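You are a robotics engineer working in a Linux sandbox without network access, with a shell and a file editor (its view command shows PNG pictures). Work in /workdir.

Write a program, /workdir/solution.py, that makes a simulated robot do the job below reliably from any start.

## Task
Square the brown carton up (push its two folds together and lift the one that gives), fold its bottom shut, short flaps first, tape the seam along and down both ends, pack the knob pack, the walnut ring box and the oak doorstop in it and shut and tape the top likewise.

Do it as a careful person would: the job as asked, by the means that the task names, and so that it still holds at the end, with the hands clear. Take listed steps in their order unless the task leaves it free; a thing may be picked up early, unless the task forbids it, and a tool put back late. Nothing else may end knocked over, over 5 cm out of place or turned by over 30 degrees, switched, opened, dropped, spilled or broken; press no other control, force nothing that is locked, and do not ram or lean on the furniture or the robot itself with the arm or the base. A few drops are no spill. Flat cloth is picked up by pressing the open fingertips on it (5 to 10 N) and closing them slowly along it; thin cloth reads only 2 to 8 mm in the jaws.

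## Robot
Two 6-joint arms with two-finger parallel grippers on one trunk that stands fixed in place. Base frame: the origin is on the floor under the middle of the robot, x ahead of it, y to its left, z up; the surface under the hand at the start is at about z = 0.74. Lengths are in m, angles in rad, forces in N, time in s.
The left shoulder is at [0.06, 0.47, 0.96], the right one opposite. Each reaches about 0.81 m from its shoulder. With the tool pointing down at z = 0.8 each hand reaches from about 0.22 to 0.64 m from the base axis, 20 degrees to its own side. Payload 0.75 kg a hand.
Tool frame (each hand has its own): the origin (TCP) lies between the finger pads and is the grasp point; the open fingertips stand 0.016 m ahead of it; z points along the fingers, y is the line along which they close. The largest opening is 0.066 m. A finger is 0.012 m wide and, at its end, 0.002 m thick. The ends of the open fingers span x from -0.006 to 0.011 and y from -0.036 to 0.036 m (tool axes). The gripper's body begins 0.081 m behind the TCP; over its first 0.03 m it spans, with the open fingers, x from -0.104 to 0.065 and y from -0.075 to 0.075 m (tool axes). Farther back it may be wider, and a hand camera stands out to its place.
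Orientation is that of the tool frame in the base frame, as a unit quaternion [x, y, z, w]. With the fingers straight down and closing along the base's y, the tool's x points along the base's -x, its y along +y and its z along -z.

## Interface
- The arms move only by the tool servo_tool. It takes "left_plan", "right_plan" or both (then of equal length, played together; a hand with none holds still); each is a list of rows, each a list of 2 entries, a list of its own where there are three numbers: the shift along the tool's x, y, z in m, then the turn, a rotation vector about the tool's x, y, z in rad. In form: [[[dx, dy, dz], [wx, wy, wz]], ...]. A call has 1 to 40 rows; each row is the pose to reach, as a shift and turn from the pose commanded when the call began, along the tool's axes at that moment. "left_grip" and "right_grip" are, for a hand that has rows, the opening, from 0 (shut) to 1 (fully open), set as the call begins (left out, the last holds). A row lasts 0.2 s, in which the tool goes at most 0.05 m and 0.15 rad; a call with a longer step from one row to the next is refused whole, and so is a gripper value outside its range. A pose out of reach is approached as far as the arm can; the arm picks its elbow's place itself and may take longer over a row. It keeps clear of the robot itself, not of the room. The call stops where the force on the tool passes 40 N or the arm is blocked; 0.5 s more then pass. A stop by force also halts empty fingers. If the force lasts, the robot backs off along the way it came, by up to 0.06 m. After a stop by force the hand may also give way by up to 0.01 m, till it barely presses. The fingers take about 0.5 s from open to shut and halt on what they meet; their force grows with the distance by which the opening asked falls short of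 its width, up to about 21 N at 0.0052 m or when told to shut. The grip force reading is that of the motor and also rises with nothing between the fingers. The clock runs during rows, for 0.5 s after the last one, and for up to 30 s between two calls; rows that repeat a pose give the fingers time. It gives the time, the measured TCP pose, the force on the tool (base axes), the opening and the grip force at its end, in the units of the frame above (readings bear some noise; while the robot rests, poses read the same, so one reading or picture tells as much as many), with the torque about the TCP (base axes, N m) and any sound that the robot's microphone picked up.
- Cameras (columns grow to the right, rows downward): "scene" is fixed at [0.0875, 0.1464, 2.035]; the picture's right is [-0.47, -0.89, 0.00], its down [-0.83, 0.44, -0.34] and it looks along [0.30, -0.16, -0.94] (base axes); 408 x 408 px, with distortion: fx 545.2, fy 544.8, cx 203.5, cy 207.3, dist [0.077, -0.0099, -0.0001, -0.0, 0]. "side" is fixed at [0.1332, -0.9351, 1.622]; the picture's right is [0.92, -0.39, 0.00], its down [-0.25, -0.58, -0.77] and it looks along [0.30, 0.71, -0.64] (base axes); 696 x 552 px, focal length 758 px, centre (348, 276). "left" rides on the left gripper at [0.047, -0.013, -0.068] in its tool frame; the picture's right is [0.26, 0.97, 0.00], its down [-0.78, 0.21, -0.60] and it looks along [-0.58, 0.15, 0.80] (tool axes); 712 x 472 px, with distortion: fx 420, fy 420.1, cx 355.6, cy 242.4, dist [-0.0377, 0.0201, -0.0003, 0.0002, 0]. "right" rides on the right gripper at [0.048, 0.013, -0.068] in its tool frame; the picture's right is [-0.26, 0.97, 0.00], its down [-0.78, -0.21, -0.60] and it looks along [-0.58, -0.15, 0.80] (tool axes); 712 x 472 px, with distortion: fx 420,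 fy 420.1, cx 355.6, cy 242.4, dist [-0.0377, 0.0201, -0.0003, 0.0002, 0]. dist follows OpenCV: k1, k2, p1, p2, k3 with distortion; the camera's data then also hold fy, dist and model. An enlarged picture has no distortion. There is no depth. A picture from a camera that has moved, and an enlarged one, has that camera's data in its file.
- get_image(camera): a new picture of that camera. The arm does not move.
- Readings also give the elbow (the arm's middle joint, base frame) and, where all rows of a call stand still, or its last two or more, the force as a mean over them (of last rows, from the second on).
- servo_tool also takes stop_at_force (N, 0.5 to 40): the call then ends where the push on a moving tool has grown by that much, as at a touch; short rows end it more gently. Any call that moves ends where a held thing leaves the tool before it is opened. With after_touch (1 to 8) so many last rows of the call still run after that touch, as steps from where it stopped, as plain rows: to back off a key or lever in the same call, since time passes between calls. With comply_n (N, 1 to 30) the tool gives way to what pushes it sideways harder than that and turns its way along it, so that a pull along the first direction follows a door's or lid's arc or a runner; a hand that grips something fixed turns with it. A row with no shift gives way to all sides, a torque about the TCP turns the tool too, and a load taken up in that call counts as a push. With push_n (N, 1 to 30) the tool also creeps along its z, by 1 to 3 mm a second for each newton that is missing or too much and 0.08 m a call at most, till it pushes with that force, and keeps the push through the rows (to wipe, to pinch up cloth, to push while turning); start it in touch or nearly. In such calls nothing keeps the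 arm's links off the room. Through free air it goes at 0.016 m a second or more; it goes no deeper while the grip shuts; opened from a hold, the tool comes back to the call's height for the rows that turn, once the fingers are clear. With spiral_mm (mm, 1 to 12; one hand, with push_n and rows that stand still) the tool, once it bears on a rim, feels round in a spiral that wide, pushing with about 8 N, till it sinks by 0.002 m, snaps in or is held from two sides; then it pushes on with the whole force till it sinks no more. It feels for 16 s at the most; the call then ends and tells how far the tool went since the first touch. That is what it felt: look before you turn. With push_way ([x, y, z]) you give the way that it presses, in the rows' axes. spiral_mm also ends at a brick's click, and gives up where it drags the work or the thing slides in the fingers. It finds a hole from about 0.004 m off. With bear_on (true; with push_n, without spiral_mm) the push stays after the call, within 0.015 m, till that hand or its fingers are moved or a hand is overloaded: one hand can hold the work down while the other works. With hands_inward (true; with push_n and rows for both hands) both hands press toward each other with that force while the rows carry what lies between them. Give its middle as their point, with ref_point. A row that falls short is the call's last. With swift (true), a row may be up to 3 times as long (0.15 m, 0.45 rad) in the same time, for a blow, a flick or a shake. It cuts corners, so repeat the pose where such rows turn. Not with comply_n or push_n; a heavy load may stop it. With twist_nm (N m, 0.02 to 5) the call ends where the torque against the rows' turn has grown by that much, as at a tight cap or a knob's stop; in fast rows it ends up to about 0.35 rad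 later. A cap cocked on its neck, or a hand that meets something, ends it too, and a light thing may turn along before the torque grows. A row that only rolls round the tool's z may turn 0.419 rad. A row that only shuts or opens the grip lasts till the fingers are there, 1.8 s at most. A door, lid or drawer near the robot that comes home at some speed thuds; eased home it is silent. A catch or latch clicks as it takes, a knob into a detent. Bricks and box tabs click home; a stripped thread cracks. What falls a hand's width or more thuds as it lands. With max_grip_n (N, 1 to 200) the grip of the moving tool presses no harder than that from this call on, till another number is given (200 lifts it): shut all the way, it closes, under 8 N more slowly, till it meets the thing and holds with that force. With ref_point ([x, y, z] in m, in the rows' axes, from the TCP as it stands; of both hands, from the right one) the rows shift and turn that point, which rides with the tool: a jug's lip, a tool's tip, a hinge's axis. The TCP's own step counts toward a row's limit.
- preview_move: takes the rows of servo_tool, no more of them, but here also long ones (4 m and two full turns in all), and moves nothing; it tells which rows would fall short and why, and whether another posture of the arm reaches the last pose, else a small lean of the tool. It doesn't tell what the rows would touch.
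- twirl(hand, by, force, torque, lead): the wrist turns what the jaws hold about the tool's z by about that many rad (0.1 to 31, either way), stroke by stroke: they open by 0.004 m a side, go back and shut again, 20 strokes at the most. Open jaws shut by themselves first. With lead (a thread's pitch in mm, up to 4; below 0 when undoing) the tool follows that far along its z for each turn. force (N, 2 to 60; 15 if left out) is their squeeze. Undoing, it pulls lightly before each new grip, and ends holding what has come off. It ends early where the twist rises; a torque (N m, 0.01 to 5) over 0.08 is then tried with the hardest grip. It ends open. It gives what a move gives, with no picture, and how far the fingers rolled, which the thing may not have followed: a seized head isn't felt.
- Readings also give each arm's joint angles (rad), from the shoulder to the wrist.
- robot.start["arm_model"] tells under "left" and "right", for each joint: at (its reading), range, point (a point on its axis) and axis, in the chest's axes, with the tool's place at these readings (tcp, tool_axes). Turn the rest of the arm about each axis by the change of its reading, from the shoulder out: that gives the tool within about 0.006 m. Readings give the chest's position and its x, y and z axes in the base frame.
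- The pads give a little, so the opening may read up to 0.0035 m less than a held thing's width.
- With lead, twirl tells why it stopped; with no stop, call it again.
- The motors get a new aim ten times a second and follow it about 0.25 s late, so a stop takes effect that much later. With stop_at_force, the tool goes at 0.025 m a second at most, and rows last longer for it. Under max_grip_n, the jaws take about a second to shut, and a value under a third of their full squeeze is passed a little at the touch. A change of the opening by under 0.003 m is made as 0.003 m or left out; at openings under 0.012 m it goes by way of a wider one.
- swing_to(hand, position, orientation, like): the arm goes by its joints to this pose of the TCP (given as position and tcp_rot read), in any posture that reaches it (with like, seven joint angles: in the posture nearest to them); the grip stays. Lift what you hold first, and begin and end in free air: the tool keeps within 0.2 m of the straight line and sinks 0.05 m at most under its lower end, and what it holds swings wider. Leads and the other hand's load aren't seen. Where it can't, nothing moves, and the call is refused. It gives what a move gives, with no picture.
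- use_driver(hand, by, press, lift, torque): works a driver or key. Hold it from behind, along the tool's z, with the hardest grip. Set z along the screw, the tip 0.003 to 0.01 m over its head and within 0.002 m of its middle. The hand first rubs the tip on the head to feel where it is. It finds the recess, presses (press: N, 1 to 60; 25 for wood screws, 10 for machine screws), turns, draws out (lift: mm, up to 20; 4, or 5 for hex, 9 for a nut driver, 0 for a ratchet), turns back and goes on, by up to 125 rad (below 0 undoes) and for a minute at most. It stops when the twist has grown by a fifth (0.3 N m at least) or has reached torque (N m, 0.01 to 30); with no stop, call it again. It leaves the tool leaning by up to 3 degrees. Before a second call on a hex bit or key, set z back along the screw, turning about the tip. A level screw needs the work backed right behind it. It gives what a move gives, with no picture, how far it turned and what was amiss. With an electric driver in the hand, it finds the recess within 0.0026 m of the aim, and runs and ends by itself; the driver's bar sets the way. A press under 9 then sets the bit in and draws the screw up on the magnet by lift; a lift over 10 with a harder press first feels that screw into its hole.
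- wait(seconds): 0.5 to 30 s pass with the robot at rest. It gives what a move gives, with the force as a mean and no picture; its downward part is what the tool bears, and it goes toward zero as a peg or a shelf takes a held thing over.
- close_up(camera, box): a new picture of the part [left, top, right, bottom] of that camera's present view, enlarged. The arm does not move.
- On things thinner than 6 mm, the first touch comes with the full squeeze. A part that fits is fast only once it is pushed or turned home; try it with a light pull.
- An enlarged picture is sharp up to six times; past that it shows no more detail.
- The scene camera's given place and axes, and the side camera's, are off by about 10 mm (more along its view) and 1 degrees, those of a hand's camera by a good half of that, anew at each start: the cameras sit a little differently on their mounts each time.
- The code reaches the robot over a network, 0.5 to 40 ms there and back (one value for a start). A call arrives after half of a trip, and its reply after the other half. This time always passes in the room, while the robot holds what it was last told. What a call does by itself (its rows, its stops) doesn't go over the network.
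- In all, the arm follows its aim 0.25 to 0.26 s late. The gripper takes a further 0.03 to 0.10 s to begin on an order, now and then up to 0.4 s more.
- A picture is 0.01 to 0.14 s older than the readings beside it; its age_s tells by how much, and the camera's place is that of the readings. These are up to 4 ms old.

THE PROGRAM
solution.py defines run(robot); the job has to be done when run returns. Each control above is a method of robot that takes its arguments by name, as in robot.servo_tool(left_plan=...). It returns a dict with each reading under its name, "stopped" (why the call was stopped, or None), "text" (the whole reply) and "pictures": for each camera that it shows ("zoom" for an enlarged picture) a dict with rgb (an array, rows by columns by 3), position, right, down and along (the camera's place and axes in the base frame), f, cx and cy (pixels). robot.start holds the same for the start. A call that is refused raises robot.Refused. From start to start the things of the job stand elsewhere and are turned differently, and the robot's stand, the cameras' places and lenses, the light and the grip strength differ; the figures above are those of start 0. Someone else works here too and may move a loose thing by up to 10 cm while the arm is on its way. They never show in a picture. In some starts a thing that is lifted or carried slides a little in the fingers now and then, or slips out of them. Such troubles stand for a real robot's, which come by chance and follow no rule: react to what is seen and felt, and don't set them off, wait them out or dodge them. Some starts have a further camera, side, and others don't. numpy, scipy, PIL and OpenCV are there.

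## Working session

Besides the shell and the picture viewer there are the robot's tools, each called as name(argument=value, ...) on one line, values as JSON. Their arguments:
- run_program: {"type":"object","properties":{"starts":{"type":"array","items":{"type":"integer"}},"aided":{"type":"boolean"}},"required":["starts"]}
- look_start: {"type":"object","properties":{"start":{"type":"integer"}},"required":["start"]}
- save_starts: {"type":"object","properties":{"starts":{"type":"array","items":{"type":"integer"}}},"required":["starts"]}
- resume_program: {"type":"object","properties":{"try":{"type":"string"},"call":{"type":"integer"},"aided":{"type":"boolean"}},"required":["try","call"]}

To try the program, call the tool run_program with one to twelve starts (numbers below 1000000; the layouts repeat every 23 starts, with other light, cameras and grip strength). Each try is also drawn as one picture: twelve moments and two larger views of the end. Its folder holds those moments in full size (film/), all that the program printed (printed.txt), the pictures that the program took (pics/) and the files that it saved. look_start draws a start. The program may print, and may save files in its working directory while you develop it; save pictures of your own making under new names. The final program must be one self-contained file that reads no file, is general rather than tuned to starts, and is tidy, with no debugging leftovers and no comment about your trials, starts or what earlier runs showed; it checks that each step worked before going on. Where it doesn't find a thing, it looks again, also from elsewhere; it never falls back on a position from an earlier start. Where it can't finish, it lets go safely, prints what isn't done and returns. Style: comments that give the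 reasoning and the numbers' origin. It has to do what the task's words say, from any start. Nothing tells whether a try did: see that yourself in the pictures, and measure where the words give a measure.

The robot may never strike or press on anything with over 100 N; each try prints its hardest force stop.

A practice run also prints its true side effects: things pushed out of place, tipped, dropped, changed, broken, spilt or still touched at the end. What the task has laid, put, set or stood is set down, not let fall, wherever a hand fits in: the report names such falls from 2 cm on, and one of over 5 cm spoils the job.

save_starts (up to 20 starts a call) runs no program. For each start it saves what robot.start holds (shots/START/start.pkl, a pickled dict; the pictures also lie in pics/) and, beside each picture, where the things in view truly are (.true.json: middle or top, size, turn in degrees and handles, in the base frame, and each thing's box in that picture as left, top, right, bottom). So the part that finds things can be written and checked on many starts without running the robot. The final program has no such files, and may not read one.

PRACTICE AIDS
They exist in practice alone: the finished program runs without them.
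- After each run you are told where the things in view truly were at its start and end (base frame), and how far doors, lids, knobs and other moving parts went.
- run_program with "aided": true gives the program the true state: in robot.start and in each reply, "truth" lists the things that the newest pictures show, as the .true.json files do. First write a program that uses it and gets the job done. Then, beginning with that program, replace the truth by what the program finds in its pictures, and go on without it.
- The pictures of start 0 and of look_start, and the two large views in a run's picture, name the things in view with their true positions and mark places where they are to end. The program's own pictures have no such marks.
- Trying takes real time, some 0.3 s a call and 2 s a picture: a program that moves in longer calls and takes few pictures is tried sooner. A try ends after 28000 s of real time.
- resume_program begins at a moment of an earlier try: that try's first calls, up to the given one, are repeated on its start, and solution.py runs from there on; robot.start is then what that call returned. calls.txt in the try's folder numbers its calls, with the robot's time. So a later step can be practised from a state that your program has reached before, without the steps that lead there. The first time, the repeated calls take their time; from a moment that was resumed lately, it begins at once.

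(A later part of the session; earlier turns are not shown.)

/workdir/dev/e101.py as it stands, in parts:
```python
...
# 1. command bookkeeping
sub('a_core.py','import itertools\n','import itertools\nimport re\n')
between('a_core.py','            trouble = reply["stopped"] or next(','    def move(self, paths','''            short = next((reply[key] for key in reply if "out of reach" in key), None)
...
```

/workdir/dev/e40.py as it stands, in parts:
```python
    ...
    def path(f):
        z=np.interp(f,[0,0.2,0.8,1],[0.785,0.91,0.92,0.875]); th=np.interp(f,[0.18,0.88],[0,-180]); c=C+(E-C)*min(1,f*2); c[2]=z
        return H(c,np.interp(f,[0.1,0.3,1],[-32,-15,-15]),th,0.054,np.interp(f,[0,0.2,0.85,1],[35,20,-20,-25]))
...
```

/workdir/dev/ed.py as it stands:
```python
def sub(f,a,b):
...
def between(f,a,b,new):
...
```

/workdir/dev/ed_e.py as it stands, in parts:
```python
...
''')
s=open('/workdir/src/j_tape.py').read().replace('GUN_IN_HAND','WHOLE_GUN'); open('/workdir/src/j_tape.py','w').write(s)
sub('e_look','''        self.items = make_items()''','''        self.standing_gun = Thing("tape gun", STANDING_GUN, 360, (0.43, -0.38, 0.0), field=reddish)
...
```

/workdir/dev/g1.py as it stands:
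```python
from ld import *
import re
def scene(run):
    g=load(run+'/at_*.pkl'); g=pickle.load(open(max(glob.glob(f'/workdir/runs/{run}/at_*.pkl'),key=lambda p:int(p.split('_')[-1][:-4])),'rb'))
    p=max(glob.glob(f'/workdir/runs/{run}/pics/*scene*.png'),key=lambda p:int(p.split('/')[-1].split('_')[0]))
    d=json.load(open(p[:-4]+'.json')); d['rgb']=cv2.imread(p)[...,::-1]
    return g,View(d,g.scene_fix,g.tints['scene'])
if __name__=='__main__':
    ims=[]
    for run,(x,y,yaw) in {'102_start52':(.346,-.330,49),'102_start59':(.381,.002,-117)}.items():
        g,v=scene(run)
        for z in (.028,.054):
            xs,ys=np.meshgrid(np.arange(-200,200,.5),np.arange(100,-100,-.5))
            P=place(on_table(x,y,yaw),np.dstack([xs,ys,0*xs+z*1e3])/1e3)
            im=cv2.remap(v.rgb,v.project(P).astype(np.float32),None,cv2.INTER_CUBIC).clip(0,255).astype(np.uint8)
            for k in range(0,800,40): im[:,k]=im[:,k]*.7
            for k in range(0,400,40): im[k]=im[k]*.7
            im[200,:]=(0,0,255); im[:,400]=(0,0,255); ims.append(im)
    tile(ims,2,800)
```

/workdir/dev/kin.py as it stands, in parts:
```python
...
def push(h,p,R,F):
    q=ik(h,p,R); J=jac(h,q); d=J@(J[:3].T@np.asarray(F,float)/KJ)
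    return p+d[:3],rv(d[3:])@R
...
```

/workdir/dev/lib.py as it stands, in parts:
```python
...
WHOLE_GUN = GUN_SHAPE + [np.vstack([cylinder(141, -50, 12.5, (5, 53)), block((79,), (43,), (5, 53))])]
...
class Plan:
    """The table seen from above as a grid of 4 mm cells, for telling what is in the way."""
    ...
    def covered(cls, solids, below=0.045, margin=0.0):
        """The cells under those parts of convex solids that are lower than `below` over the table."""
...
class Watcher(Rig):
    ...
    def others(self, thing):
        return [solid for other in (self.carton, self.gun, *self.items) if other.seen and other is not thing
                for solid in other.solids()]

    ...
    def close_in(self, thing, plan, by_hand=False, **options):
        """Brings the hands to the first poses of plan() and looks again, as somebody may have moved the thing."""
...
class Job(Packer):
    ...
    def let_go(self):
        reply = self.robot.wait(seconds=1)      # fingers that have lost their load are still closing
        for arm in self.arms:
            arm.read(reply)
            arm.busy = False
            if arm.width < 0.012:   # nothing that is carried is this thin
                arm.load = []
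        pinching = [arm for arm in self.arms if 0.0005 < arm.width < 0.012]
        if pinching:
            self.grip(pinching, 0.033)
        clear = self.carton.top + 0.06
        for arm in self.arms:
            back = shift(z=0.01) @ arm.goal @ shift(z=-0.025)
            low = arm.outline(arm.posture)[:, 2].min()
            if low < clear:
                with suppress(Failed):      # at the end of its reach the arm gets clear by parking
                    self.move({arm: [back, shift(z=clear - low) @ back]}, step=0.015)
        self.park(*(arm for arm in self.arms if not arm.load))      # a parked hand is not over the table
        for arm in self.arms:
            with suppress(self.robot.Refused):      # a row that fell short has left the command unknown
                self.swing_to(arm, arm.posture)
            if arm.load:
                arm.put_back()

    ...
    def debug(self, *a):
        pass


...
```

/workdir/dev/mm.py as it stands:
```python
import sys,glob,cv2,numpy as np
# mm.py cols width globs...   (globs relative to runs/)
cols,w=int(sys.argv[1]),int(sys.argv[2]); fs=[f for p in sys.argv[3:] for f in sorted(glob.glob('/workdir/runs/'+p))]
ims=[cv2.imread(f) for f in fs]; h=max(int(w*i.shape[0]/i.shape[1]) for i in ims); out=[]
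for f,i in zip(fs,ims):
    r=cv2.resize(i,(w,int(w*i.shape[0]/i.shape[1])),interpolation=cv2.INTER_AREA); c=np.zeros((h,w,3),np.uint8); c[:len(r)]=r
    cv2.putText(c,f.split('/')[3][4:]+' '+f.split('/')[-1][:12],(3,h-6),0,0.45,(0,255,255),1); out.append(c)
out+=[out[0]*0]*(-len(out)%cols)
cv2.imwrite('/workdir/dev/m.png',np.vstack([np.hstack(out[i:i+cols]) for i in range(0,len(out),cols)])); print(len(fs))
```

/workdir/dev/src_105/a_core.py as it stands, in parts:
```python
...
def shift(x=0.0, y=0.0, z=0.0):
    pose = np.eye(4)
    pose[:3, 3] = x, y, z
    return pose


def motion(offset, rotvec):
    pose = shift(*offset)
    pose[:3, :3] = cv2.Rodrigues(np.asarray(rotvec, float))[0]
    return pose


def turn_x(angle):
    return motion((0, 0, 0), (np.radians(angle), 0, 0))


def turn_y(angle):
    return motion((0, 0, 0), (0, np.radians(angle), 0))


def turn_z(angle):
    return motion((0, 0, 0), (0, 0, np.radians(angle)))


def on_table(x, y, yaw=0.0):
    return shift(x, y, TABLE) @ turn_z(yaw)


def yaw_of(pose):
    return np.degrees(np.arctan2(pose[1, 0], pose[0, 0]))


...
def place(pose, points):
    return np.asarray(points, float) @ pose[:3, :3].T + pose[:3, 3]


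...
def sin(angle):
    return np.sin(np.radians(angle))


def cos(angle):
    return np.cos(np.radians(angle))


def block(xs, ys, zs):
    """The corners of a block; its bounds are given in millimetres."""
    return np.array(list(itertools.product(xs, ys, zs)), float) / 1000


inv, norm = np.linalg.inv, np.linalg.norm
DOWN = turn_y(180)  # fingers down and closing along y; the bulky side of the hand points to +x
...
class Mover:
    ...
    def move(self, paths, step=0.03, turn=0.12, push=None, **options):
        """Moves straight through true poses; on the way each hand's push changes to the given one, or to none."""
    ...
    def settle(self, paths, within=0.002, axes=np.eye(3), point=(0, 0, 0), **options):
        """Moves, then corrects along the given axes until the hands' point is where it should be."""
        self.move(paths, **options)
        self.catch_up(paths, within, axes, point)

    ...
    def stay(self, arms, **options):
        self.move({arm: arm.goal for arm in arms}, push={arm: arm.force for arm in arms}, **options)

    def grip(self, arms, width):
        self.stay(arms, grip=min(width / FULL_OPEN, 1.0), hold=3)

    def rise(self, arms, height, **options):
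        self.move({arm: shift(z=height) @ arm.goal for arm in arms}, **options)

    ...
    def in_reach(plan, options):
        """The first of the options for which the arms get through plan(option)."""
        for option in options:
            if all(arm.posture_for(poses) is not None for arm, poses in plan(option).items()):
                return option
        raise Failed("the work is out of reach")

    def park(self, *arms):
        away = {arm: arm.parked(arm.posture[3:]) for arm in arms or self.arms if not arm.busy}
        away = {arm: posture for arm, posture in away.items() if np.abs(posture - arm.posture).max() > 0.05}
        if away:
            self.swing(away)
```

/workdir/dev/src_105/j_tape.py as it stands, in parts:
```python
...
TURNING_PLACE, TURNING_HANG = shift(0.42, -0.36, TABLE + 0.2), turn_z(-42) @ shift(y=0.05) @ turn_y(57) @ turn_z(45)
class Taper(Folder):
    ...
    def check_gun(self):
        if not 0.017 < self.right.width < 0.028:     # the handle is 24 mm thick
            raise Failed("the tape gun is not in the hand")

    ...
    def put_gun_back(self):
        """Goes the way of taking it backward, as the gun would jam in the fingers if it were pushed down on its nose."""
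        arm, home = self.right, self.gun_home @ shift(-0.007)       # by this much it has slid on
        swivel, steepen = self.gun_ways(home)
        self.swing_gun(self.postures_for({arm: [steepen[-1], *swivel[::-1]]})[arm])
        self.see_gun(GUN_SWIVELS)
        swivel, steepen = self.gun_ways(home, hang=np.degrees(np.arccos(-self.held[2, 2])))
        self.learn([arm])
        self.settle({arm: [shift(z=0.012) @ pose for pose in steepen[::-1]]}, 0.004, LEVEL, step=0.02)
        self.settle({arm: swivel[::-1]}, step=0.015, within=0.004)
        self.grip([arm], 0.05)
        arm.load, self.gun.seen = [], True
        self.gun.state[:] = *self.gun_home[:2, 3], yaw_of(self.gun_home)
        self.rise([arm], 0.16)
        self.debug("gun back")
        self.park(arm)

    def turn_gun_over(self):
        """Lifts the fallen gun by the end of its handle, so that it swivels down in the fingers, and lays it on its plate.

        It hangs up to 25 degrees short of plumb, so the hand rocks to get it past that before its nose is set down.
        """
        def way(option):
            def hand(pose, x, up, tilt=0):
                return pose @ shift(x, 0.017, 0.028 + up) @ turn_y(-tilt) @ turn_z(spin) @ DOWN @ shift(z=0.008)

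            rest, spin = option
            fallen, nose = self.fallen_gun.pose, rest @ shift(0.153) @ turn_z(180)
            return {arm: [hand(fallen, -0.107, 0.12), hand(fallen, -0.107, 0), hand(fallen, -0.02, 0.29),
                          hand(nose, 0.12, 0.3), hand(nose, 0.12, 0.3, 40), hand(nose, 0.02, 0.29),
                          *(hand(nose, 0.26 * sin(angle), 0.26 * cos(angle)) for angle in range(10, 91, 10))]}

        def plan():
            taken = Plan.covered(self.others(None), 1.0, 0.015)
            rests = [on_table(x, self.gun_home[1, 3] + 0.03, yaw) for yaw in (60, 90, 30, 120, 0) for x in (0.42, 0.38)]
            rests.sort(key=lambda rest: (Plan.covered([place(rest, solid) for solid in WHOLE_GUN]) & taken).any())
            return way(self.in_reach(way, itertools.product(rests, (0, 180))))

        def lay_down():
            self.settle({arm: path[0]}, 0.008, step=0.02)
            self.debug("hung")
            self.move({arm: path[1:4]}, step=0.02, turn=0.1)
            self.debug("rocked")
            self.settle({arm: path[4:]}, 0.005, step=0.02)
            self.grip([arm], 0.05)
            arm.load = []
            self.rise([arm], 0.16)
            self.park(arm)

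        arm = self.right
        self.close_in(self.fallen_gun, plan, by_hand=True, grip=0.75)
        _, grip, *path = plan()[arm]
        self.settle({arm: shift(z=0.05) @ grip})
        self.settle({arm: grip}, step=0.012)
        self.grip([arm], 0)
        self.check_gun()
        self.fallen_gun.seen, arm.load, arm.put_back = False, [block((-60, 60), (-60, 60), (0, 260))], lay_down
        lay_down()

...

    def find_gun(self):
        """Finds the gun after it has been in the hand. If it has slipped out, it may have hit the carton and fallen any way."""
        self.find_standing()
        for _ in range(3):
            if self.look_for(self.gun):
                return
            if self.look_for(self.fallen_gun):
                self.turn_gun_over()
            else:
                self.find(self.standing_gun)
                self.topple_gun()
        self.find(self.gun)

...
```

```bash
cd /workdir; for s in 64 68 74; do echo "## $s"; grep -A14 "FAIL shut>bring_gun" runs/105_start$s/log.txt | cut -c1-130; done; python3 dev/mm.py 3 480 '105_start67/shot_740*' '105_start67/shot_795*' '105_start67/shot_841*' '105_start64/shot_77*' '105_start68/shot_70*' '105_start74/shot_79*' >/dev/null; sed -n 60,135p src/e_look.py
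```

```text
## 64
741 FAIL shut>bring_gun>see_gun>check_gun : the tape gun is not in the hand
Trouble: the tape gun is not in the hand
749 see carton [362 -35] [-35  -3  78  84  67  49] 0.96 1.00 | ([0.328, -0.09], 145.0)
751 see tape g [ 558 -319] [-16] 0.15 1.00 | 
753 see tape g [ 628 -259] [-77] 0.46 1.00 | 
755 see tape g [556 -98] [103] 0.45 1.00 | 
757 see tape g [ 628 -259] [-77] 0.46 1.00 | 
760 see tape g [ 577 -266] [108] 0.20 0.94 | ([0.601, -0.283], -79.0)
763 see tape g [ 632 -298] [-162] 0.35 0.48 | ([0.601, -0.283], -79.0)
766 see tape g [ 606 -786] [-99] 0.12 0.74 | 
769 see tape g [ 553 -117] [103] 0.47 0.90 | 
771 see tape g [ 600 -284] [-77] 0.89 1.00 | 
771 FAIL shut>find_gun>w>turn_gun_over>close_in>plan>in_reach : the work is out of reach
Trouble: the work is out of reach
776 see carton [362 -35] [-35  -3  78  84  67  49] 0.94 1.00 | ([0.328, -0.09], 145.0)
## 68
676 FAIL shut>bring_gun>see_gun>check_gun : the tape gun is not in the hand
Trouble: the tape gun is not in the hand
684 see carton [364 -32] [-35  -3  85  85  58  53] 0.92 1.00 | ([0.329, -0.091], 145.0)
686 see tape g [ 582 -310] [104] 0.49 1.00 | 
688 see tape g [ 582 -310] [105] 0.49 1.00 | 
690 see tape g [660  80] [88] 0.05 1.00 | 
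692 see tape g [ 619 -389] [83] 0.22 1.00 | 
695 see tape g [ 575 -312] [106] 0.64 0.72 | ([0.625, -0.481], -77.0)
698 see tape g [ 573 -312] [106] 0.42 1.00 | 
701 see tape g [ 598 -465] [100] 0.26 0.91 | ([0.625, -0.481], -77.0)
704 see tape g [ 586 -332] [102] 0.40 0.71 | 
706 see tape g [ 626 -476] [-75] 0.89 0.92 | 
706 FAIL shut>find_gun>w>turn_gun_over>close_in>plan>in_reach : the work is out of reach
Trouble: the work is out of reach
711 see carton [364 -32] [-35  -3  85  85  58  53] 0.94 1.00 | ([0.329, -0.091], 145.0)
## 74
798 FAIL shut>bring_gun>see_gun>check_gun : the tape gun is not in the hand
Trouble: the tape gun is not in the hand
806 see carton [363 -33] [-38  -3  76  78  69  62] 0.90 1.00 | ([0.327, -0.087], 143.0)
808 see tape g [ 372 -547] [-39] 0.00 0.26 | 
810 see tape g [ 373 -550] [-39] 0.00 0.25 | 
812 see tape g [655 -26] [-104] 0.00 1.00 | 
814 see tape g [ 372 -550] [-39] 0.00 0.24 | 
817 see tape g [ 304 -669] [60] 0.15 0.51 | 
820 see tape g [ 330 -561] [69] 0.19 0.57 | 
823 see tape g [ 368 -766] [140] 0.01 0.49 | 
826 see tape g [ 379 -332] [142] 0.01 0.47 | 
828 see tape g [ 537 -581] [-140] 0.00 0.39 | 
830 see tape g [176 275] [89] 0.17 0.92 | 
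832 see tape g [ 535 -583] [-140] 0.00 0.39 | 
835 see tape g [ 382 -516] [60] 0.18 0.74 | 

    def search_in(self, thing, view, centre, extent):
        centre, field = np.r_[centre, TABLE], thing.field(view) * (1 - view.mask(self.others(thing)))
        yaws = thing.state[2] + np.arange(-thing.period / 2, thing.period / 2, 5 if thing.size > 0.2 else 10)
        # A thing looks the same only over a part of the picture, so a wide area is searched in tiles.
        counts = np.int32(np.divide(extent, 0.2 * norm(view.pose[:3, 3] - centre))) + 1
        tiles = itertools.product(*(np.linspace(-e, e, 2 * n + 1)[1::2] for e, n in zip(extent, counts)), [0])
        scan = partial(search, view, field, thing.marks(*thing.state[3:]), yaws=yaws)
        _, x, y, _ = max(scan(centre + tile, extent / counts) for tile in tiles)
        _, *found = scan(np.array([x, y, TABLE]), (0.04, 0.04))     # as it looks just there
        return np.r_[found, thing.state[3:]]

    def find(self, thing):
        if not self.look_for(thing):
            raise Failed(f"the {thing.name} is not to be seen")

    def look_for(self, thing):
        """Looks where the thing was, then round about and all over the table from above, then from both hands."""
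        if thing.seen and self.glance(thing):
            return True
        self.park()
        x, y = thing.state[:2]
        around, halves = ((x, y), (0.11, 0.11)), [((0.44, y), (0.22, 0.2)) for y in (0.1, -0.45)]
        for centre, extent in [around] * thing.known + [(thing.home, thing.area), *halves]:
            state = self.search_in(thing, self.zoom(np.r_[centre, TABLE], 0.75), centre, extent)
            if self.match(thing, [self.close_view(thing, state)], state):
                return True
        # From these poses a hand sees the table from its front edge on.
        for y in sorted((0.2, 0.08, -0.12, -0.33, -0.45, -0.57), key=lambda y: abs(y - thing.state[1]))[:4]:
            arm = self.left if y > 0 else self.right
            if arm.busy or arm.load:
                continue
            self.approach({arm: [shift(0.27, y, 1.0) @ turn_y(10) @ DOWN]}, grip=1.0, hold=2)
            view = self.hand_view(arm)
            state = self.search_in(thing, view, (0.44, y), (0.22, 0.2))
            self.park(arm)
            if self.match(thing, [view], state):
                return True
        thing.seen = False
        return False

    def close_in(self, thing, plan, by_hand=False, **options):
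        """Brings the hands to the first poses of plan() and looks again, as somebody may have moved the thing."""
        def stayed():
            return np.all(np.less(distance(before, thing.pose), (0.015, 0.2)))

        false_alarms = 0    # with the hands in the way, the view may be too poor to tell
        for _ in range(6):
            paths, before = plan(), thing.pose
            self.approach(paths, hold=2, **options)
            self.learn(paths)
            if false_alarms == 2:
                return
            views = [self.hand_view(arm) for arm in paths] if by_hand else [self.close_view(thing, thing.state)]
            if self.match(thing, views, thing.state, glimpse=True) and stayed():
                return
            self.park()
            self.find(thing)
            false_alarms += stayed()
        raise Failed(f"the {thing.name} is not where the hands go for it")
```

View /workdir/dev/m.png

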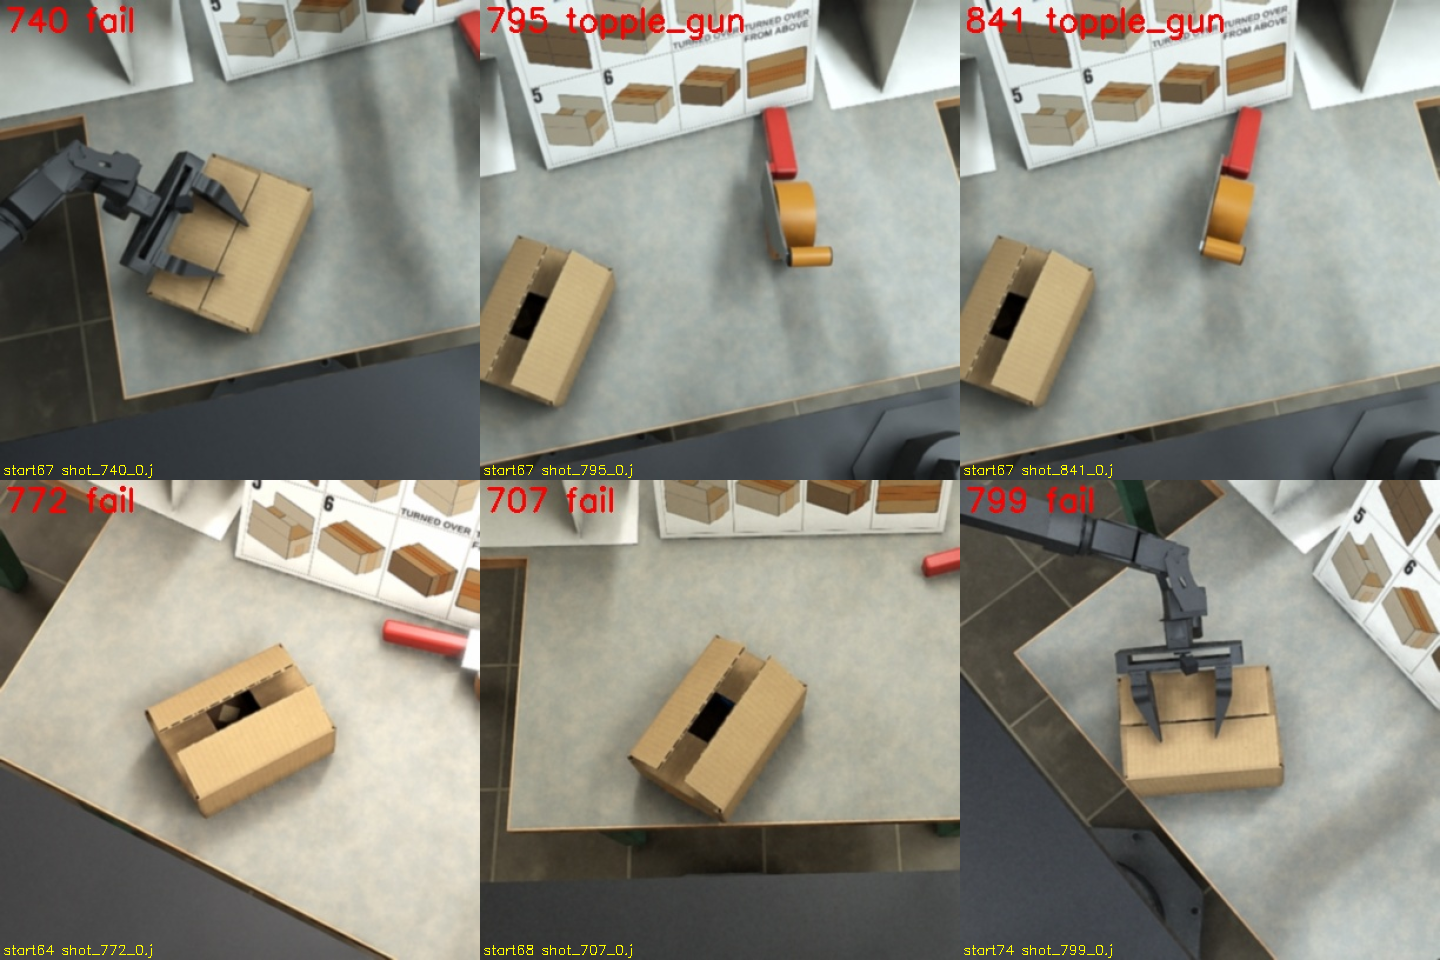

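```bash
cd /workdir; cp -r src dev/src_105b; ls -t dev/*.py | head -12; sed -n 160,195p src/f_items.py; sed -n 60,85p src/k_pack.py
```

```text
dev/lib.py
dev/fulldrop.py
dev/harness.py
dev/ed_f.py
dev/g3.py
dev/dry.py
dev/t13.py
dev/t12.py
dev/t11.py
dev/t10.py
dev/ed_e.py
dev/drop.py
        def plan():
            chosen[:] = way, _ = choose()
            hand = item.pose @ way.grip
            return {way.arm: [self.over(hand), hand]}

        chosen = []
        self.close_in(item, plan, by_hand=True, grip=item.opening / FULL_OPEN)
        (arm, grip), target = chosen
        hand = item.pose @ grip
        self.settle({arm: shift(z=0.028) @ hand}, step=0.015)
        self.settle({arm: hand}, step=0.01, within=0.0025)
        self.grip([arm], 0)
        item.seen = False
        arm.load = [place(inv(grip), solid) for solid in item.shape()]
        arm.put_back = partial(self.set_down, arm, item, grip, item.pose)
        self.move({arm: [shift(z=0.025) @ hand, self.over(hand)]}, step=0.015)
        if abs(arm.width - item.width) > 0.008:
            raise Failed(f"the {item.name} is not held squarely")
        self.check_hold(arm, item, grip)
        return arm, grip, target

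    def set_down(self, arm, item, grip, spot):
        self.approach({arm: [self.over(spot @ grip), spot @ grip]}, hold=2)
        self.learn([arm])
        seat = self.check_hold(arm, item, grip)
        # What has swivelled in the fingers is levelled by the table.
        hand = shift(*(spot @ seat)[:3, 3] - (spot @ grip)[:3, 3]) @ spot @ grip
        self.settle({arm: shift(z=0.025) @ hand}, within=0.003)
        self.settle({arm: hand}, step=0.008, within=0.003)
        self.grip([arm], item.opening)
        arm.load = []
        item.state, item.seen = np.r_[spot[:2, 3], yaw_of(spot)], True
        self.move({arm: [shift(z=0.025) @ hand, self.over(hand)]})
        self.park(arm)

    def set_aside(self, item, zones):
        if not self.in_place(PACKING_PLACE, slack=2.5):
            self.turn_by_flap(PACKING_PLACE, slack=1.25)
        arm.busy = True
        self.close_in(self.carton, lambda: {arm: self.stow_path(arm, item, grip)})
        path = self.stow_path(arm, item, self.check_hold(arm, item, grip))
        self.settle({arm: path[1]})
        for pose in path[2:-1]:
            self.settle({arm: pose}, step=0.01, turn=0.08, within=0.003)
        for aside in (0, -0.008, 0.008, 0):     # it is not forced down on an item that is in its way
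            self.move({arm: [shift(aside) @ pose for pose in path[-2:]]}, step=0.01)
            if arm.pressure < 4:
                self.catch_up([arm], 0.003)
                break
        self.debug("stow")
        slipped = arm.width < item.width - 0.007
        self.grip([arm], item.width + 0.01)
        arm.load, arm.busy = [], False
        self.move({arm: path[-2::-1]}, step=0.015)
        self.debug("packed")
        self.park(arm)
        if slipped and self.look_for(item):      # if it is not on the table, it has fallen into the carton
            raise Failed(f"the {item.name} has fallen beside the carton")
        self.items.remove(item)
```

```bash
cd /workdir; cat dev/drop.py; echo ----; cat dev/harness.py | head -150
```

```text
def gun_truth(g,tag):
    R=g.robot; u=R.T['red tape gun']
    print(R.n,tag,'GUN',np.int32(np.array(u['centre'])*1e3),'yaw',u['yaw'],'tilt',u.get('tilt'),'age',R.n-u['n']); return u
_d5=Job.debug
def _dbg5(s,*a):
    if isinstance(a[0],str) and a[0] in('hung','rocked'): gun_truth(s,a[0]); shot(s,a[0],s.right.pose[:3,3]-(0,0,.1),0.5)
    else: _d5(s,*a)
Job.debug=_dbg5
_tg=Job.turn_gun_over
def _dtg(s): _tg(s); gun_truth(s,'turned')
Job.turn_gun_over=_dtg
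@guarded
def run(robot):
    global QUIET; QUIET=True; VERB[0]=False
    g=begin(robot); R=g.robot; flow(g,0,4); arm=g.right; g.gun_home=g.gun.pose
    g.succeeds(g.turn_by_flap,on_table(*WORK-0.008,TAPE_YAW))
    seed=int(R.start['left_position'][0]*1e4)
    def turning(share,hang=TURNING_HANG):
        first=yaw_of(arm.pose@inv(g.held)@turn_y(-90))
        for sh in np.linspace(.2,share,4):
            hand=TURNING_PLACE@turn_z(first+sh*220)@hang@g.held
            g.swing({arm:np.clip(max(arm.solutions(hand),key=lambda j:j[4]),*arm.limits.T)},hold=0)
    F=turn_z(-42)@shift(y=0.05,z=0.02)@turn_y(118)@turn_z(45)
    def flip():
        G=shift(.46,-.34,TABLE+.21)@turn_z(250)@turn_y(122)@turn_z(35)
        g.swing({arm:np.clip(max(arm.solutions(shift(z=.08)@G@g.held),key=lambda j:j[4]),*arm.limits.T)},hold=2)
        g.swing({arm:np.clip(max(arm.solutions(G@g.held),key=lambda j:j[4]),*arm.limits.T)},hold=2)
    kinds=[('B%.2f'%x,partial(turning,x)) for x in np.roll((.25,.45,.65,.9),seed)[:3]]+[('F',flip)]*2
    for tag,go in kinds:
        def drop():
            g.find(g.gun); g.take_gun(); go(); gun_truth(g,'before '+tag)
            g.stay([arm],grip=1.0,hold=5); arm.load=[]; gun_truth(g,'after '+tag); g.let_go()
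        if not g.succeeds(drop): continue
        shot(g,'dropped',(.43,-.35,.77),0.7,side=False)
        if not any(g.succeeds(g.tidy_gun) for _ in range(2)): print('LOST'); return
        gun_truth(g,'tidied')
----


# ================= development harness (not part of the final program) =================
import pickle, os, time, traceback
np.set_printoptions(precision=4, suppress=True, linewidth=200)
import sys,types
def _reg():
    m=types.ModuleType(__name__); m.__dict__.update(globals()); sys.modules[__name__]=m
class Spy:
    def __init__(s,r,n=0): s.r=r; s.n=n; s.start=r.start; s.Refused=r.Refused; s.last=r.start; s.T={}; s.note(r.start); s.g=None
    def note(s,r):
        s.last=r
        for t in r.get('truth',[]): s.T[t['name']]=dict(t,n=s.n)
    def __getattr__(s,name):
        def f(**k):
            r=getattr(s.r,name)(**k); s.n+=1; _trace(s,name,k,r); s.note(r)
            if r.get('stopped'): print(s.n,'STOP',r['stopped'][:110])
            if r.get('sound'): print(s.n,'SOUND',r['sound'])
            return r
        return f
    def car(s,tag=''):
        T={t['name'].replace('brown carton','').strip():t for t in s.last.get('truth',[]) if 'brown carton' in t['name']}
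        c=T.get(''); w=T.get('left wall') or T.get('right wall') or {}
        print(s.n,tag,':',*((*np.int32(np.round(np.array(c['centre'])*1e3)),int(c['yaw']),c['tilt']) if c else ()),'W',w.get('now'),' '.join(''.join(x[0] for x in n.split()[:2])+f"{t['now']:.0f}" for n,t in sorted(T.items(),key=lambda a:a[0].split()[1:]+[a[0]]) if 'flap' in n and abs(t['now'])>2),end='')
def dump(obj,f):
    _reg(); r=obj.robot; obj.robot=None
    try: pickle.dump(obj,open(f,'wb'))
    finally: obj.robot=r
def load(f,robot=None):
    _reg(); o=pickle.load(open(f,'rb')); o.robot=robot; return o
_play=Mover.play
def _dplay(s,postures,**k):
    n0=s.robot.n
    try: _play(s,postures,**k)
    except Failed as e:
        print(s.robot.n,'PLAY',str(e)[:130])
        if 'row' in str(e) and 'force' not in str(e):
            for a,P in postures.items():
                P=np.array(P); i=np.argmin([distance(a.nominal(q),a.reading)[1]+5*distance(a.nominal(q),a.reading)[0] for q in P]); print('   ',a.name,i,len(P),'plan',P[i],'read',a.joints)
        raise
Mover.play=_dplay
QUIET=False
def _note(s,thing,views,state,support,in_sight):
    R=s.robot; n={'carton':'brown carton','tape gun':'red tape gun'}.get(thing.name,thing.name); t=R.T.get(n)
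    if not(QUIET and support>=.8 and in_sight>=.35): print(R.n,'see',thing.name[:6],np.round(state[:2]*1e3).astype(int),np.round(state[2:]).astype(int),'%.2f %.2f'%(support,in_sight),'|',t and (t['centre'][:2],t['yaw']) if t and t['n']>=R.n-1 else '')
    for i,v in enumerate(views):
        im=np.uint8(np.clip(v.rgb,0,255)).copy()
        for q in thing.outline(state): cv2.polylines(im,[cv2.convexHull(np.int32(v.project(q)*16))],True,(0,255,0) if support>=.7 and in_sight>=.25 else (255,0,0),1,cv2.LINE_AA,4)
        cv2.putText(im,f'{R.n} {support:.2f}',(4,22),0,0.8,(0,0,255),2); cv2.imwrite(f'see_{R.n:03d}_{i}.jpg',im[...,::-1])
Watcher.note=_note
def _dbg(s,*a):
    R=s.robot
    if isinstance(a[0],str) and a[0]=='seat':
        print(R.n,'hold',a[0][:4],np.r_[a[1][:3]*1e3,np.degrees(a[1][3:])].round().astype(int),'%.2f'%a[2],['%.3f'%h.width for h in s.arms]); return
    if R.aided and not any(t["name"]=="brown carton" for t in R.last.get("truth",[])): R.get_image(camera="scene")
    R.car(' '.join(str(np.round(x).astype(int) if isinstance(x,list) else x) for x in a if isinstance(x,(str,int,float)) or isinstance(x,list) and len(x)==3))
    for h in s.arms: print(' |',h.name[0],*((h.goal-h.pose)[:3,3]*1e3).round().astype(int),'w%.0f'%(h.width*1e3),end='')
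    print()
Job.debug=_dbg
def begin(robot,res=None):
    R=Spy(robot,res[1] if res else 0); R.aided='truth' in robot.start
    R.g=load(f'/workdir/runs/{res[0]}/at_{res[1]}.pkl',R) if res else Job(R)
    return R.g
def mark(g,tag):
    print('==',tag,g.robot.n); dump(g,f'at_{g.robot.n}.pkl')
SHOT=[0]
def shot(g,tag,point=None,size=0.4,side=True,hand=None):
    """debug pictures: scene zoom and side zoom about a point"""
    R=g.robot; point=np.array(point if point is not None else (*g.carton.state[:2],0.84)); ims=[]
    ims.append(g.zoom(point,size).rgb)
    if side and 'side' in R.start['pictures']:
        v=View(R.start['pictures']['side'],np.eye(4)); h=min(size/2/v.pixel_size(point),270); u,w=np.clip(v.project(point),h,v.size-h)
        ims.append(R.close_up(camera='side',box=[int(u-h),int(w-h),int(u+h),int(w+h)])['pictures']['zoom']['rgb'])
    if hand: ims.append(R.get_image(camera=hand)['pictures'][hand]['rgb'])
    for i,im in enumerate(ims):
        im=np.uint8(np.clip(im,0,255)).copy(); cv2.putText(im,f'{R.n} {tag}',(4,26),0,0.9,(255,0,0),2); cv2.imwrite(f'shot_{R.n:03d}_{i}.jpg',im[...,::-1])
def guarded(f):
    def run(robot):
        try: f(robot)
        except Exception:
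            t=traceback.format_exc().splitlines(); print('\n'.join([l.strip()[20:] for l in t if l.strip().startswith('File')][-5:]+t[-1:]))
        robot.close_up(camera='scene',box=[0,0,20,20])
    return run
TRACE=[False]
_play2=Mover.play
def _tplay(s,postures,**k):
    try: _play2(s,postures,**k)
    finally:
        if TRACE[0]:
            L=s.robot.last
            print(s.robot.n,*[f"{h.name[0]} {(h.pose[:3,3]*1e3).round().astype(int)} c{((h.command-h.reading)[:3,3]*1e3).round().astype(int)} F{np.round(L[h.name+'_wrist_force']).astype(int)}".replace('  ',' ').replace('[ ','[') for h in postures])
Mover.play=_tplay
_dbg0=Job.debug
def _dbg2(s,*a):
    if isinstance(a[0],str) and a[0]=='tape':
        print(s.robot.n,'tape %.2f'%a[1],np.round(np.array(a[2])*1e3))
        for i,v in enumerate(a[3]): cv2.imwrite(f'tape_{s.robot.n:04d}_{i}.jpg',np.uint8(np.clip(v.rgb,0,255))[...,::-1])
    elif VERB[0] or (isinstance(a[0],str) and a[0] in KEY): _dbg0(s,*a)
VERB=[True]; KEY=set()
Job.debug=_dbg2
def flow(g,first=0,last=99,tries=4):
    steps=[("cal",g.calibrate),("survey",g.survey),("square",g.square_up),("stand",g.stand_up),("bottom",g.shut),("over",g.turn_over)]+[(n,g.pack) for n in("one","two","three")]+[("top",g.shut)]
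    for name,step in steps[first:last]:
        if not any(g.succeeds(step) for _ in range(tries)): print('NOT DONE',name); return
        mark(g,name)
import builtins
def print(*a,**k):
    with open('log.txt','a') as f: builtins.print(*a,**k,file=f)
_succ=Job.succeeds
def _dsucc(s,step,*a):
    def wrapped(*a):
        try: step(*a)
        except Exception as e:
            t=traceback.extract_tb(e.__traceback__); print(s.robot.n,'FAIL','>'.join(f.name for f in t[1:] if f.name[0] not in '_<' and f.name not in('play','move','stay'))[:110],':',str(e)[:100])
            try: shot(s,'fail',size=0.6,side=False)
            except Exception: pass
            raise
    return _succ(s,wrapped,*a)
Job.succeeds=_dsucc
_lg=Job.let_go
def _dlg(s):
    try: _lg(s)
    except Exception as e:
        print(s.robot.n,'FAIL let_go','>'.join(f.name for f in traceback.extract_tb(e.__traceback__)[1:] if f.name[0] not in '_<')[:80],str(e)[:100]); raise
Job.let_go=_dlg
def _trace(s,name,k,r):
    g=getattr(s,'g',None)
    with open('trace.txt','a') as f:
        fr=[x.name for x in traceback.extract_stack()[::-1] if x.name not in('play','move','stay','_dplay','_tplay','f','_trace','<dictcomp>','<genexpr>')][:2]
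        o=[str(s.n),name[:5],'<'.join(fr)]
        if g and name=='servo_tool':
            for h in g.arms:
                if h.name+'_plan' in k:
                    j=np.delete(r[h.name+'_joint angles'],2); p=h.actual(j)[:3,3]
                    o.append(f"{h.name[0]} {(p*1e3).round().astype(int)} c{((place(h.command@shift(z=-TIP)@motion(*k[h.name+'_plan'][-1]),(0,0,TIP))-h.nominal(j)[:3,3])*1e3).round().astype(int)} F{np.round(r[h.name+'_wrist_force']).astype(int)} w{r[h.name+'_grip_width']*1e3:.0f}")
        for t in r.get('truth',[]):
            if t['name'] in('brown carton','knob pack','walnut ring box','oak doorstop','red tape gun'):
                old=s.T.get(t['name']); c=np.array(t['centre'])
                if old is None or norm(c-old['centre'])>0.008: o.append(f"[{t['name'].split()[-1]} {(c*1e3).round().astype(int)} {t['yaw']:.0f} t{t.get('tilt',0):.0f}]")
        builtins.print(' '.join(' '.join(o).split()).replace('[ ','['),file=f)
def true_roller(g):
    """true roller in the true carton frame (mm), carton centre and yaw, twist of the gun against what is reckoned"""
    R=g.robot
    if not all(any(t['name']==n for t in R.last.get('truth',[])) for n in('brown carton','red tape gun')): R.get_image(camera='scene')
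    c,u=R.T['brown carton'],R.T['red tape gun']; yaw=TAPE_YAW+wrap(c['yaw']-TAPE_YAW,180); F=turn_z(yaw)
    side=np.sign((g.carton.state[:2]-c['centre'][:2])@F[:2,1]); C=shift(*c['centre'][:2],TABLE+g.rim)@F@shift(y=side*0.067)
    G=g.right.pose@inv(g.held); d=np.subtract(u['handles'][0],u['centre']); d=d/norm(d)
    loc=G[:3,:3].T@d; a0=np.degrees(np.arctan2(-17,-94)); tw=wrap(np.degrees(np.arctan2(loc[1],loc[0]))-a0); sw=np.degrees(np.arcsin(loc[2]))
    Gt=G@turn_y(sw)@turn_z(tw); Gt[:3,3]=np.array(u['centre'])-Gt[:3,:3]@(0,0,0.029)
    I=lambda v:' '.join('%d'%round(x) for x in v)
```

```bash
cd /workdir/dev; cat > ed_g.py <<'EOF'
from ed import *
sub('a_core.py','''    def grip(self, arms, width):
        self.stay(''','''    def grip(self, arms, width):
        for arm in arms:
            arm.load = []
        self.stay(''')
sub('f_items.py','''        self.grip([arm], item.opening)
        arm.load = []
''','''        self.grip([arm], item.opening)
''')
sub('k_pack.py','''        arm.load, arm.busy = [], False
''','''        arm.busy = False
''')
sub('j_tape.py','''        arm.load, self.gun.seen = [], True
        self.gun.state[:] = *self.gun_home[:2, 3], yaw_of(self.gun_home)
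''','''        self.gun.state[:], self.gun.seen = (*self.gun_home[:2, 3], yaw_of(self.gun_home)), True
''')
between('j_tape.py','    def turn_gun_over(self):','    def find_gun(self):','''    def turn_gun_over(self):
        """Lifts the fallen gun by the end of its handle, so that it swivels down in the fingers, and lays it on its plate.

        It hangs up to 25 degrees short of plumb, so the hand rocks to get it past that before its nose is set down.
        Where it lies far out, the hand leans to reach it, and first drags it toward the turning place.
        """
        def way(option):
            def hand(pose, x, up, tilt=0):
                return pose @ shift(x, 0.017, 0.028 + up) @ turn_y(-tilt) @ turn_z(spin) @ DOWN @ shift(z=0.008)

            far, rest, spin = option
            fallen, nose = self.fallen_gun.pose, rest @ shift(0.153) @ turn_z(180)
            grip = hand(fallen, -0.107, 0)
            outward = np.r_[grip[:2, 3] - arm.shoulder[:2], 0]
            near = shift(*far * (TURNING_PLACE - grip)[:2, 3]) @ fallen
            grip[:3, :3] = motion((0, 0, 0), 0.35 * far * np.cross(outward / norm(outward), (0, 0, 1)))[:3, :3] @ grip[:3, :3]
            return {arm: [grip @ shift(z=-0.12), grip, hand(near, -0.107, 0.01), hand(near, -0.02, 0.29),
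                          hand(nose, 0.12, 0.3), hand(nose, 0.12, 0.3, 40), hand(nose, 0.02, 0.29),
                          *(hand(nose, 0.26 * sin(angle), 0.26 * cos(angle)) for angle in range(10, 91, 10))]}

        def plan():
            taken = Plan.covered(self.others(None), 1.0, 0.015)
            rests = [on_table(x, self.gun_home[1, 3] + 0.03, yaw) for yaw in (60, 90, 30, 120, 0) for x in (0.42, 0.38)]
            rests.sort(key=lambda rest: (Plan.covered([place(rest, solid) for solid in WHOLE_GUN]) & taken).any())
            return way(self.in_reach(way, itertools.product((0, 0.3, 0.6, 1), rests, (0, 180))))

        def lay_down():
            self.settle({arm: path[:2]}, 0.008, step=0.02)
            self.debug("hung")
            self.move({arm: path[2:5]}, step=0.02, turn=0.1)
            self.debug("rocked")
            self.settle({arm: path[5:]}, 0.005, step=0.02)
            self.grip([arm], 0.05)
            self.rise([arm], 0.16)
            self.park(arm)

        arm = self.right
        self.close_in(self.fallen_gun, plan, by_hand=True, grip=0.75)
        _, grip, *path = plan()[arm]
        self.settle({arm: grip @ shift(z=-0.05)})
        self.settle({arm: grip}, step=0.012)
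        self.grip([arm], 0)
        self.check_gun()
        self.fallen_gun.seen, arm.load, arm.put_back = False, [block((-60, 60), (-60, 60), (0, 260))], lay_down
        lay_down()

    def topple_gun(self):
        """Tips the standing gun over: onto its plate, unless there is more room on the other side.

        Pushed level, it would only slide, so the fingertips stroke up the side of its roll as they push.
        """
        def way(spin):
            pose = self.standing_gun.pose
            side = 1 if place(inv(pose), TURNING_PLACE[:3, 3])[1] < 0.08 else -1
            stroke = [(0.065, 0.15), (0.055, 0.05), (0.03, 0.055), (0.01, 0.08), (-0.02, 0.1), (-0.06, 0.105), (-0.04, 0.18)]
            return {arm: [pose @ shift(0.03, side * across, up) @ turn_x(-side * 25) @ turn_z(side * spin) @ DOWN
                          for across, up in stroke]}

        def plan():
            return way(self.in_reach(way, (-90, 90, 0, 180)))

        arm = self.right
        self.close_in(self.standing_gun, plan, grip=0.0)
        _, start, *stroke = plan()[arm]
        self.settle({arm: start}, 0.004)
        self.move({arm: stroke}, step=0.01)
        self.standing_gun.seen = False
        self.park(arm)

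''')
EOF
cat ed.py; PYTHONPATH=. python3 ed_g.py; grep -n -B3 -A12 "def topple_gun" ../src/j_tape.py | head -30; grep -n -A3 "def find_gun" ../src/j_tape.py; cat t13.py | head -40
```

```text
def sub(f,a,b):
    f='/workdir/src/'+f.removesuffix('.py')+'.py'; s=open(f).read(); assert s.count(a)==1,(f,a,s.count(a)); open(f,'w').write(s.replace(a,b))
def between(f,a,b,new):
    f='/workdir/src/'+f.removesuffix('.py')+'.py'; s=open(f).read(); assert s.count(a)==1,(f,a,s.count(a)); i=s.index(a); j=s.index(b,i) if b else len(s); open(f,'w').write(s[:i]+new+s[j:])
140-        self.fallen_gun.seen, arm.load, arm.put_back = False, [block((-60, 60), (-60, 60), (0, 260))], lay_down
141-        lay_down()
142-
143:    def topple_gun(self):
144-        """Tips the standing gun over: onto its plate, unless there is more room on the other side.
145-
146-        Pushed level, it would only slide, so the fingertips stroke up the side of its roll as they push.
147-        """
148-        def way(spin):
149-            pose = self.standing_gun.pose
150-            side = 1 if place(inv(pose), TURNING_PLACE[:3, 3])[1] < 0.08 else -1
151-            stroke = [(0.065, 0.15), (0.055, 0.05), (0.03, 0.055), (0.01, 0.08), (-0.02, 0.1), (-0.06, 0.105), (-0.04, 0.18)]
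152-            return {arm: [pose @ shift(0.03, side * across, up) @ turn_x(-side * 25) @ turn_z(side * spin) @ DOWN
153-                          for across, up in stroke]}
154-
155-        def plan():
166:    def find_gun(self):
167-        """Finds the gun after it has been in the hand. If it has slipped out, it may have hit the carton and fallen any way."""
168-        self.find_standing()
169-        for _ in range(3):
from dry import *
g=setup(0,0); arm=g.right; arm.errors[:]=0; g.held=GUN_HANG; arm.load=[place(inv(g.held),s) for s in WHOLE_GUN]
for psi in (150,185,220,250):
  for t in (115,125):
    G=shift(.42,-.33,TABLE+.19)@turn_z(psi)@turn_y(t)@turn_z(35); q=max(arm.solutions(G@g.held),key=lambda j:j[4]); o=arm.outline(q); print(psi,t,q.round(1),distance(arm.actual(q),G@g.held)[0].round(3),o.min(0).round(2),o.max(0).round(2))
```

```bash
cd /workdir/runs; grep -h "GUN" 10[234]_*/log.txt | grep "before\|after" | awk '{$1="";print}' | paste - - | sed 's/GUN//g; s/age//g' | sort | cut -c1-150 | head -70; cat ../dev/g3.py | head -50
```

```text
 before A  [ 440 -327 981] yaw 68.0 tilt 70 handle [ 443 -364 1068]	 after A  [ 239 -307 762] yaw 107.0 tilt 110 handle [ 235 -340 673]
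 before B  [ 407 -328 953] yaw 169.0 tilt 63 handle [ 471 -326 1024]	 after B  NOT SEEN
 before B  [ 435 -316 951] yaw 125.0 tilt 65 handle [ 480 -358 1024]	 after B  NOT SEEN
 before B  [ 436 -325 951] yaw 121.0 tilt 68 handle [ 477 -367 1026]	 after B  NOT SEEN
 before B.3  [ 440 -327 960] yaw 102.0 tilt 59  0	 after B.3  [ 440 -327 960] yaw 102.0 tilt 59  1
 before B.3  [ 441 -332 954] yaw 88.0 tilt 64  0	 after B.3  [ 227 -331 755] yaw -83.0 tilt 87  0
 before B.3  [ 443 -330 958] yaw 90.0 tilt 59  0	 after B.3  [ 220 -330 779] yaw 84.0 tilt 171  0
 before B.85  [ 403 -332 952] yaw -175.0 tilt 56  0	 after B.85  [ 403 -332 952] yaw -175.0 tilt 56  1
 before B.85  [ 409 -331 952] yaw 171.0 tilt 57  0	 after B.85  [ 446 -556 781] yaw 106.0 tilt 90  0
 before B0.25  [ 411 -302 945] yaw 96.0 tilt 57  0	 after B0.25  [ 467 -409 769] yaw 55.0 tilt 0  0
 before B0.25  [ 413 -306 946] yaw 94.0 tilt 57  0	 after B0.25  [ 413 -306 946] yaw 94.0 tilt 57  1
 before B0.45  [ 377 -321 940] yaw 141.0 tilt 57  0	 after B0.45  [ 342 -492 767] yaw 108.0 tilt 174  0
 before B0.45  [ 383 -316 943] yaw 125.0 tilt 60  0	 after B0.45  [ 383 -316 943] yaw 125.0 tilt 60  1
 before B0.45  [ 388 -319 947] yaw 127.0 tilt 57  0	 after B0.45  [ 409 -452 789] yaw 119.0 tilt 90  0
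 before B0.65  [ 361 -356 941] yaw 170.0 tilt 56  0	 after B0.65  [ 427 -540 767] yaw -155.0 tilt 176  0
 before B0.65  [ 362 -354 940] yaw 170.0 tilt 56  0	 after B0.65  [ 437 -571 767] yaw -157.0 tilt 176  0
 before B0.65  [ 364 -363 940] yaw -176.0 tilt 55  0	 after B0.65  [ 446 -432 789] yaw 169.0 tilt 90  0
 before B0.90  [ 378 -402 942] yaw -138.0 tilt 54  0	 after B0.90  [ 508 -373 793] yaw -150.0 tilt 90  0
 before F.3  [ 528 -365 904] yaw 139.0 tilt 87  0	 after F.3  [ 524 -358 903] yaw 177.0 tilt 90  0
 before F.85  [ 395 -321 932] yaw -141.0 tilt 91  0	 after F.85  [ 387 -329 901] yaw -142.0 tilt 90  0
 before end  [ 518 -145 1090] yaw -135.0 tilt 85 handle [ 509 -130 1183]	 after end  NOT SEEN
 before top  [ 352 -47 1117] yaw -124.0 tilt 84 handle [ 343 -30 1210]	 after top  NOT SEEN
 before top  [ 353 -25 1116] yaw -123.0 tilt 84 handle [ 344 -7 1209]	 after top  NOT SEEN
 before top  [ 356 -44 1119] yaw -127.0 tilt 84 handle [ 347 -27 1212]	 after top  NOT SEEN
from g1 import *
def zoomv(run,g):
    n=max(int(l.split()[0]) for l in open(f'/workdir/runs/{run}/log.txt') if ' after ' in l)
    k=min(int(p.split('shot_')[1][:3]) for p in glob.glob(f'/workdir/runs/{run}/shot_*_0.jpg') if int(p.split('shot_')[1][:3])>n)
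    p=f'/workdir/runs/{run}/pics/'+picmap(run)[k]; d=json.load(open(p[:-4]+'.json')); d['rgb']=cv2.imread(p)[...,::-1]
    return View(d,g.scene_fix,g.tints['scene'])
ims=[]
for run in ('102_start45','102_start58','103_start52','104_start49','104_start57','104_start58','103_start58','104_start54'):
    if run<'103': g,v=scene(run)
    else: g=pickle.load(open(max(glob.glob(f'/workdir/runs/{run}/at_*.pkl'),key=lambda p:int(p.split('_')[-1][:-4])),'rb')); v=zoomv(run,g)
    w=Job.__new__(Job); w.__dict__.update(g.__dict__); w.carton.seen=False
    for it in w.items: it.seen=False
    w.right.load=[]; w.gun.seen=False
    t=Thing("tape gun", STANDING_GUN, 360, (0.43, -0.38, 0.0), field=reddish)
    w.note=lambda t,vs,st,su,ins:(print(run,st,'%.2f %.2f'%(su,ins)),ims.append(draw(v,t.outline(st))))
    st=w.search_in(t,v,*((t.home,t.area) if run!='102_start58' else ((.44,.1),(.22,.2)))); w.match(t,[v],st)
tile(ims,4,420)
```

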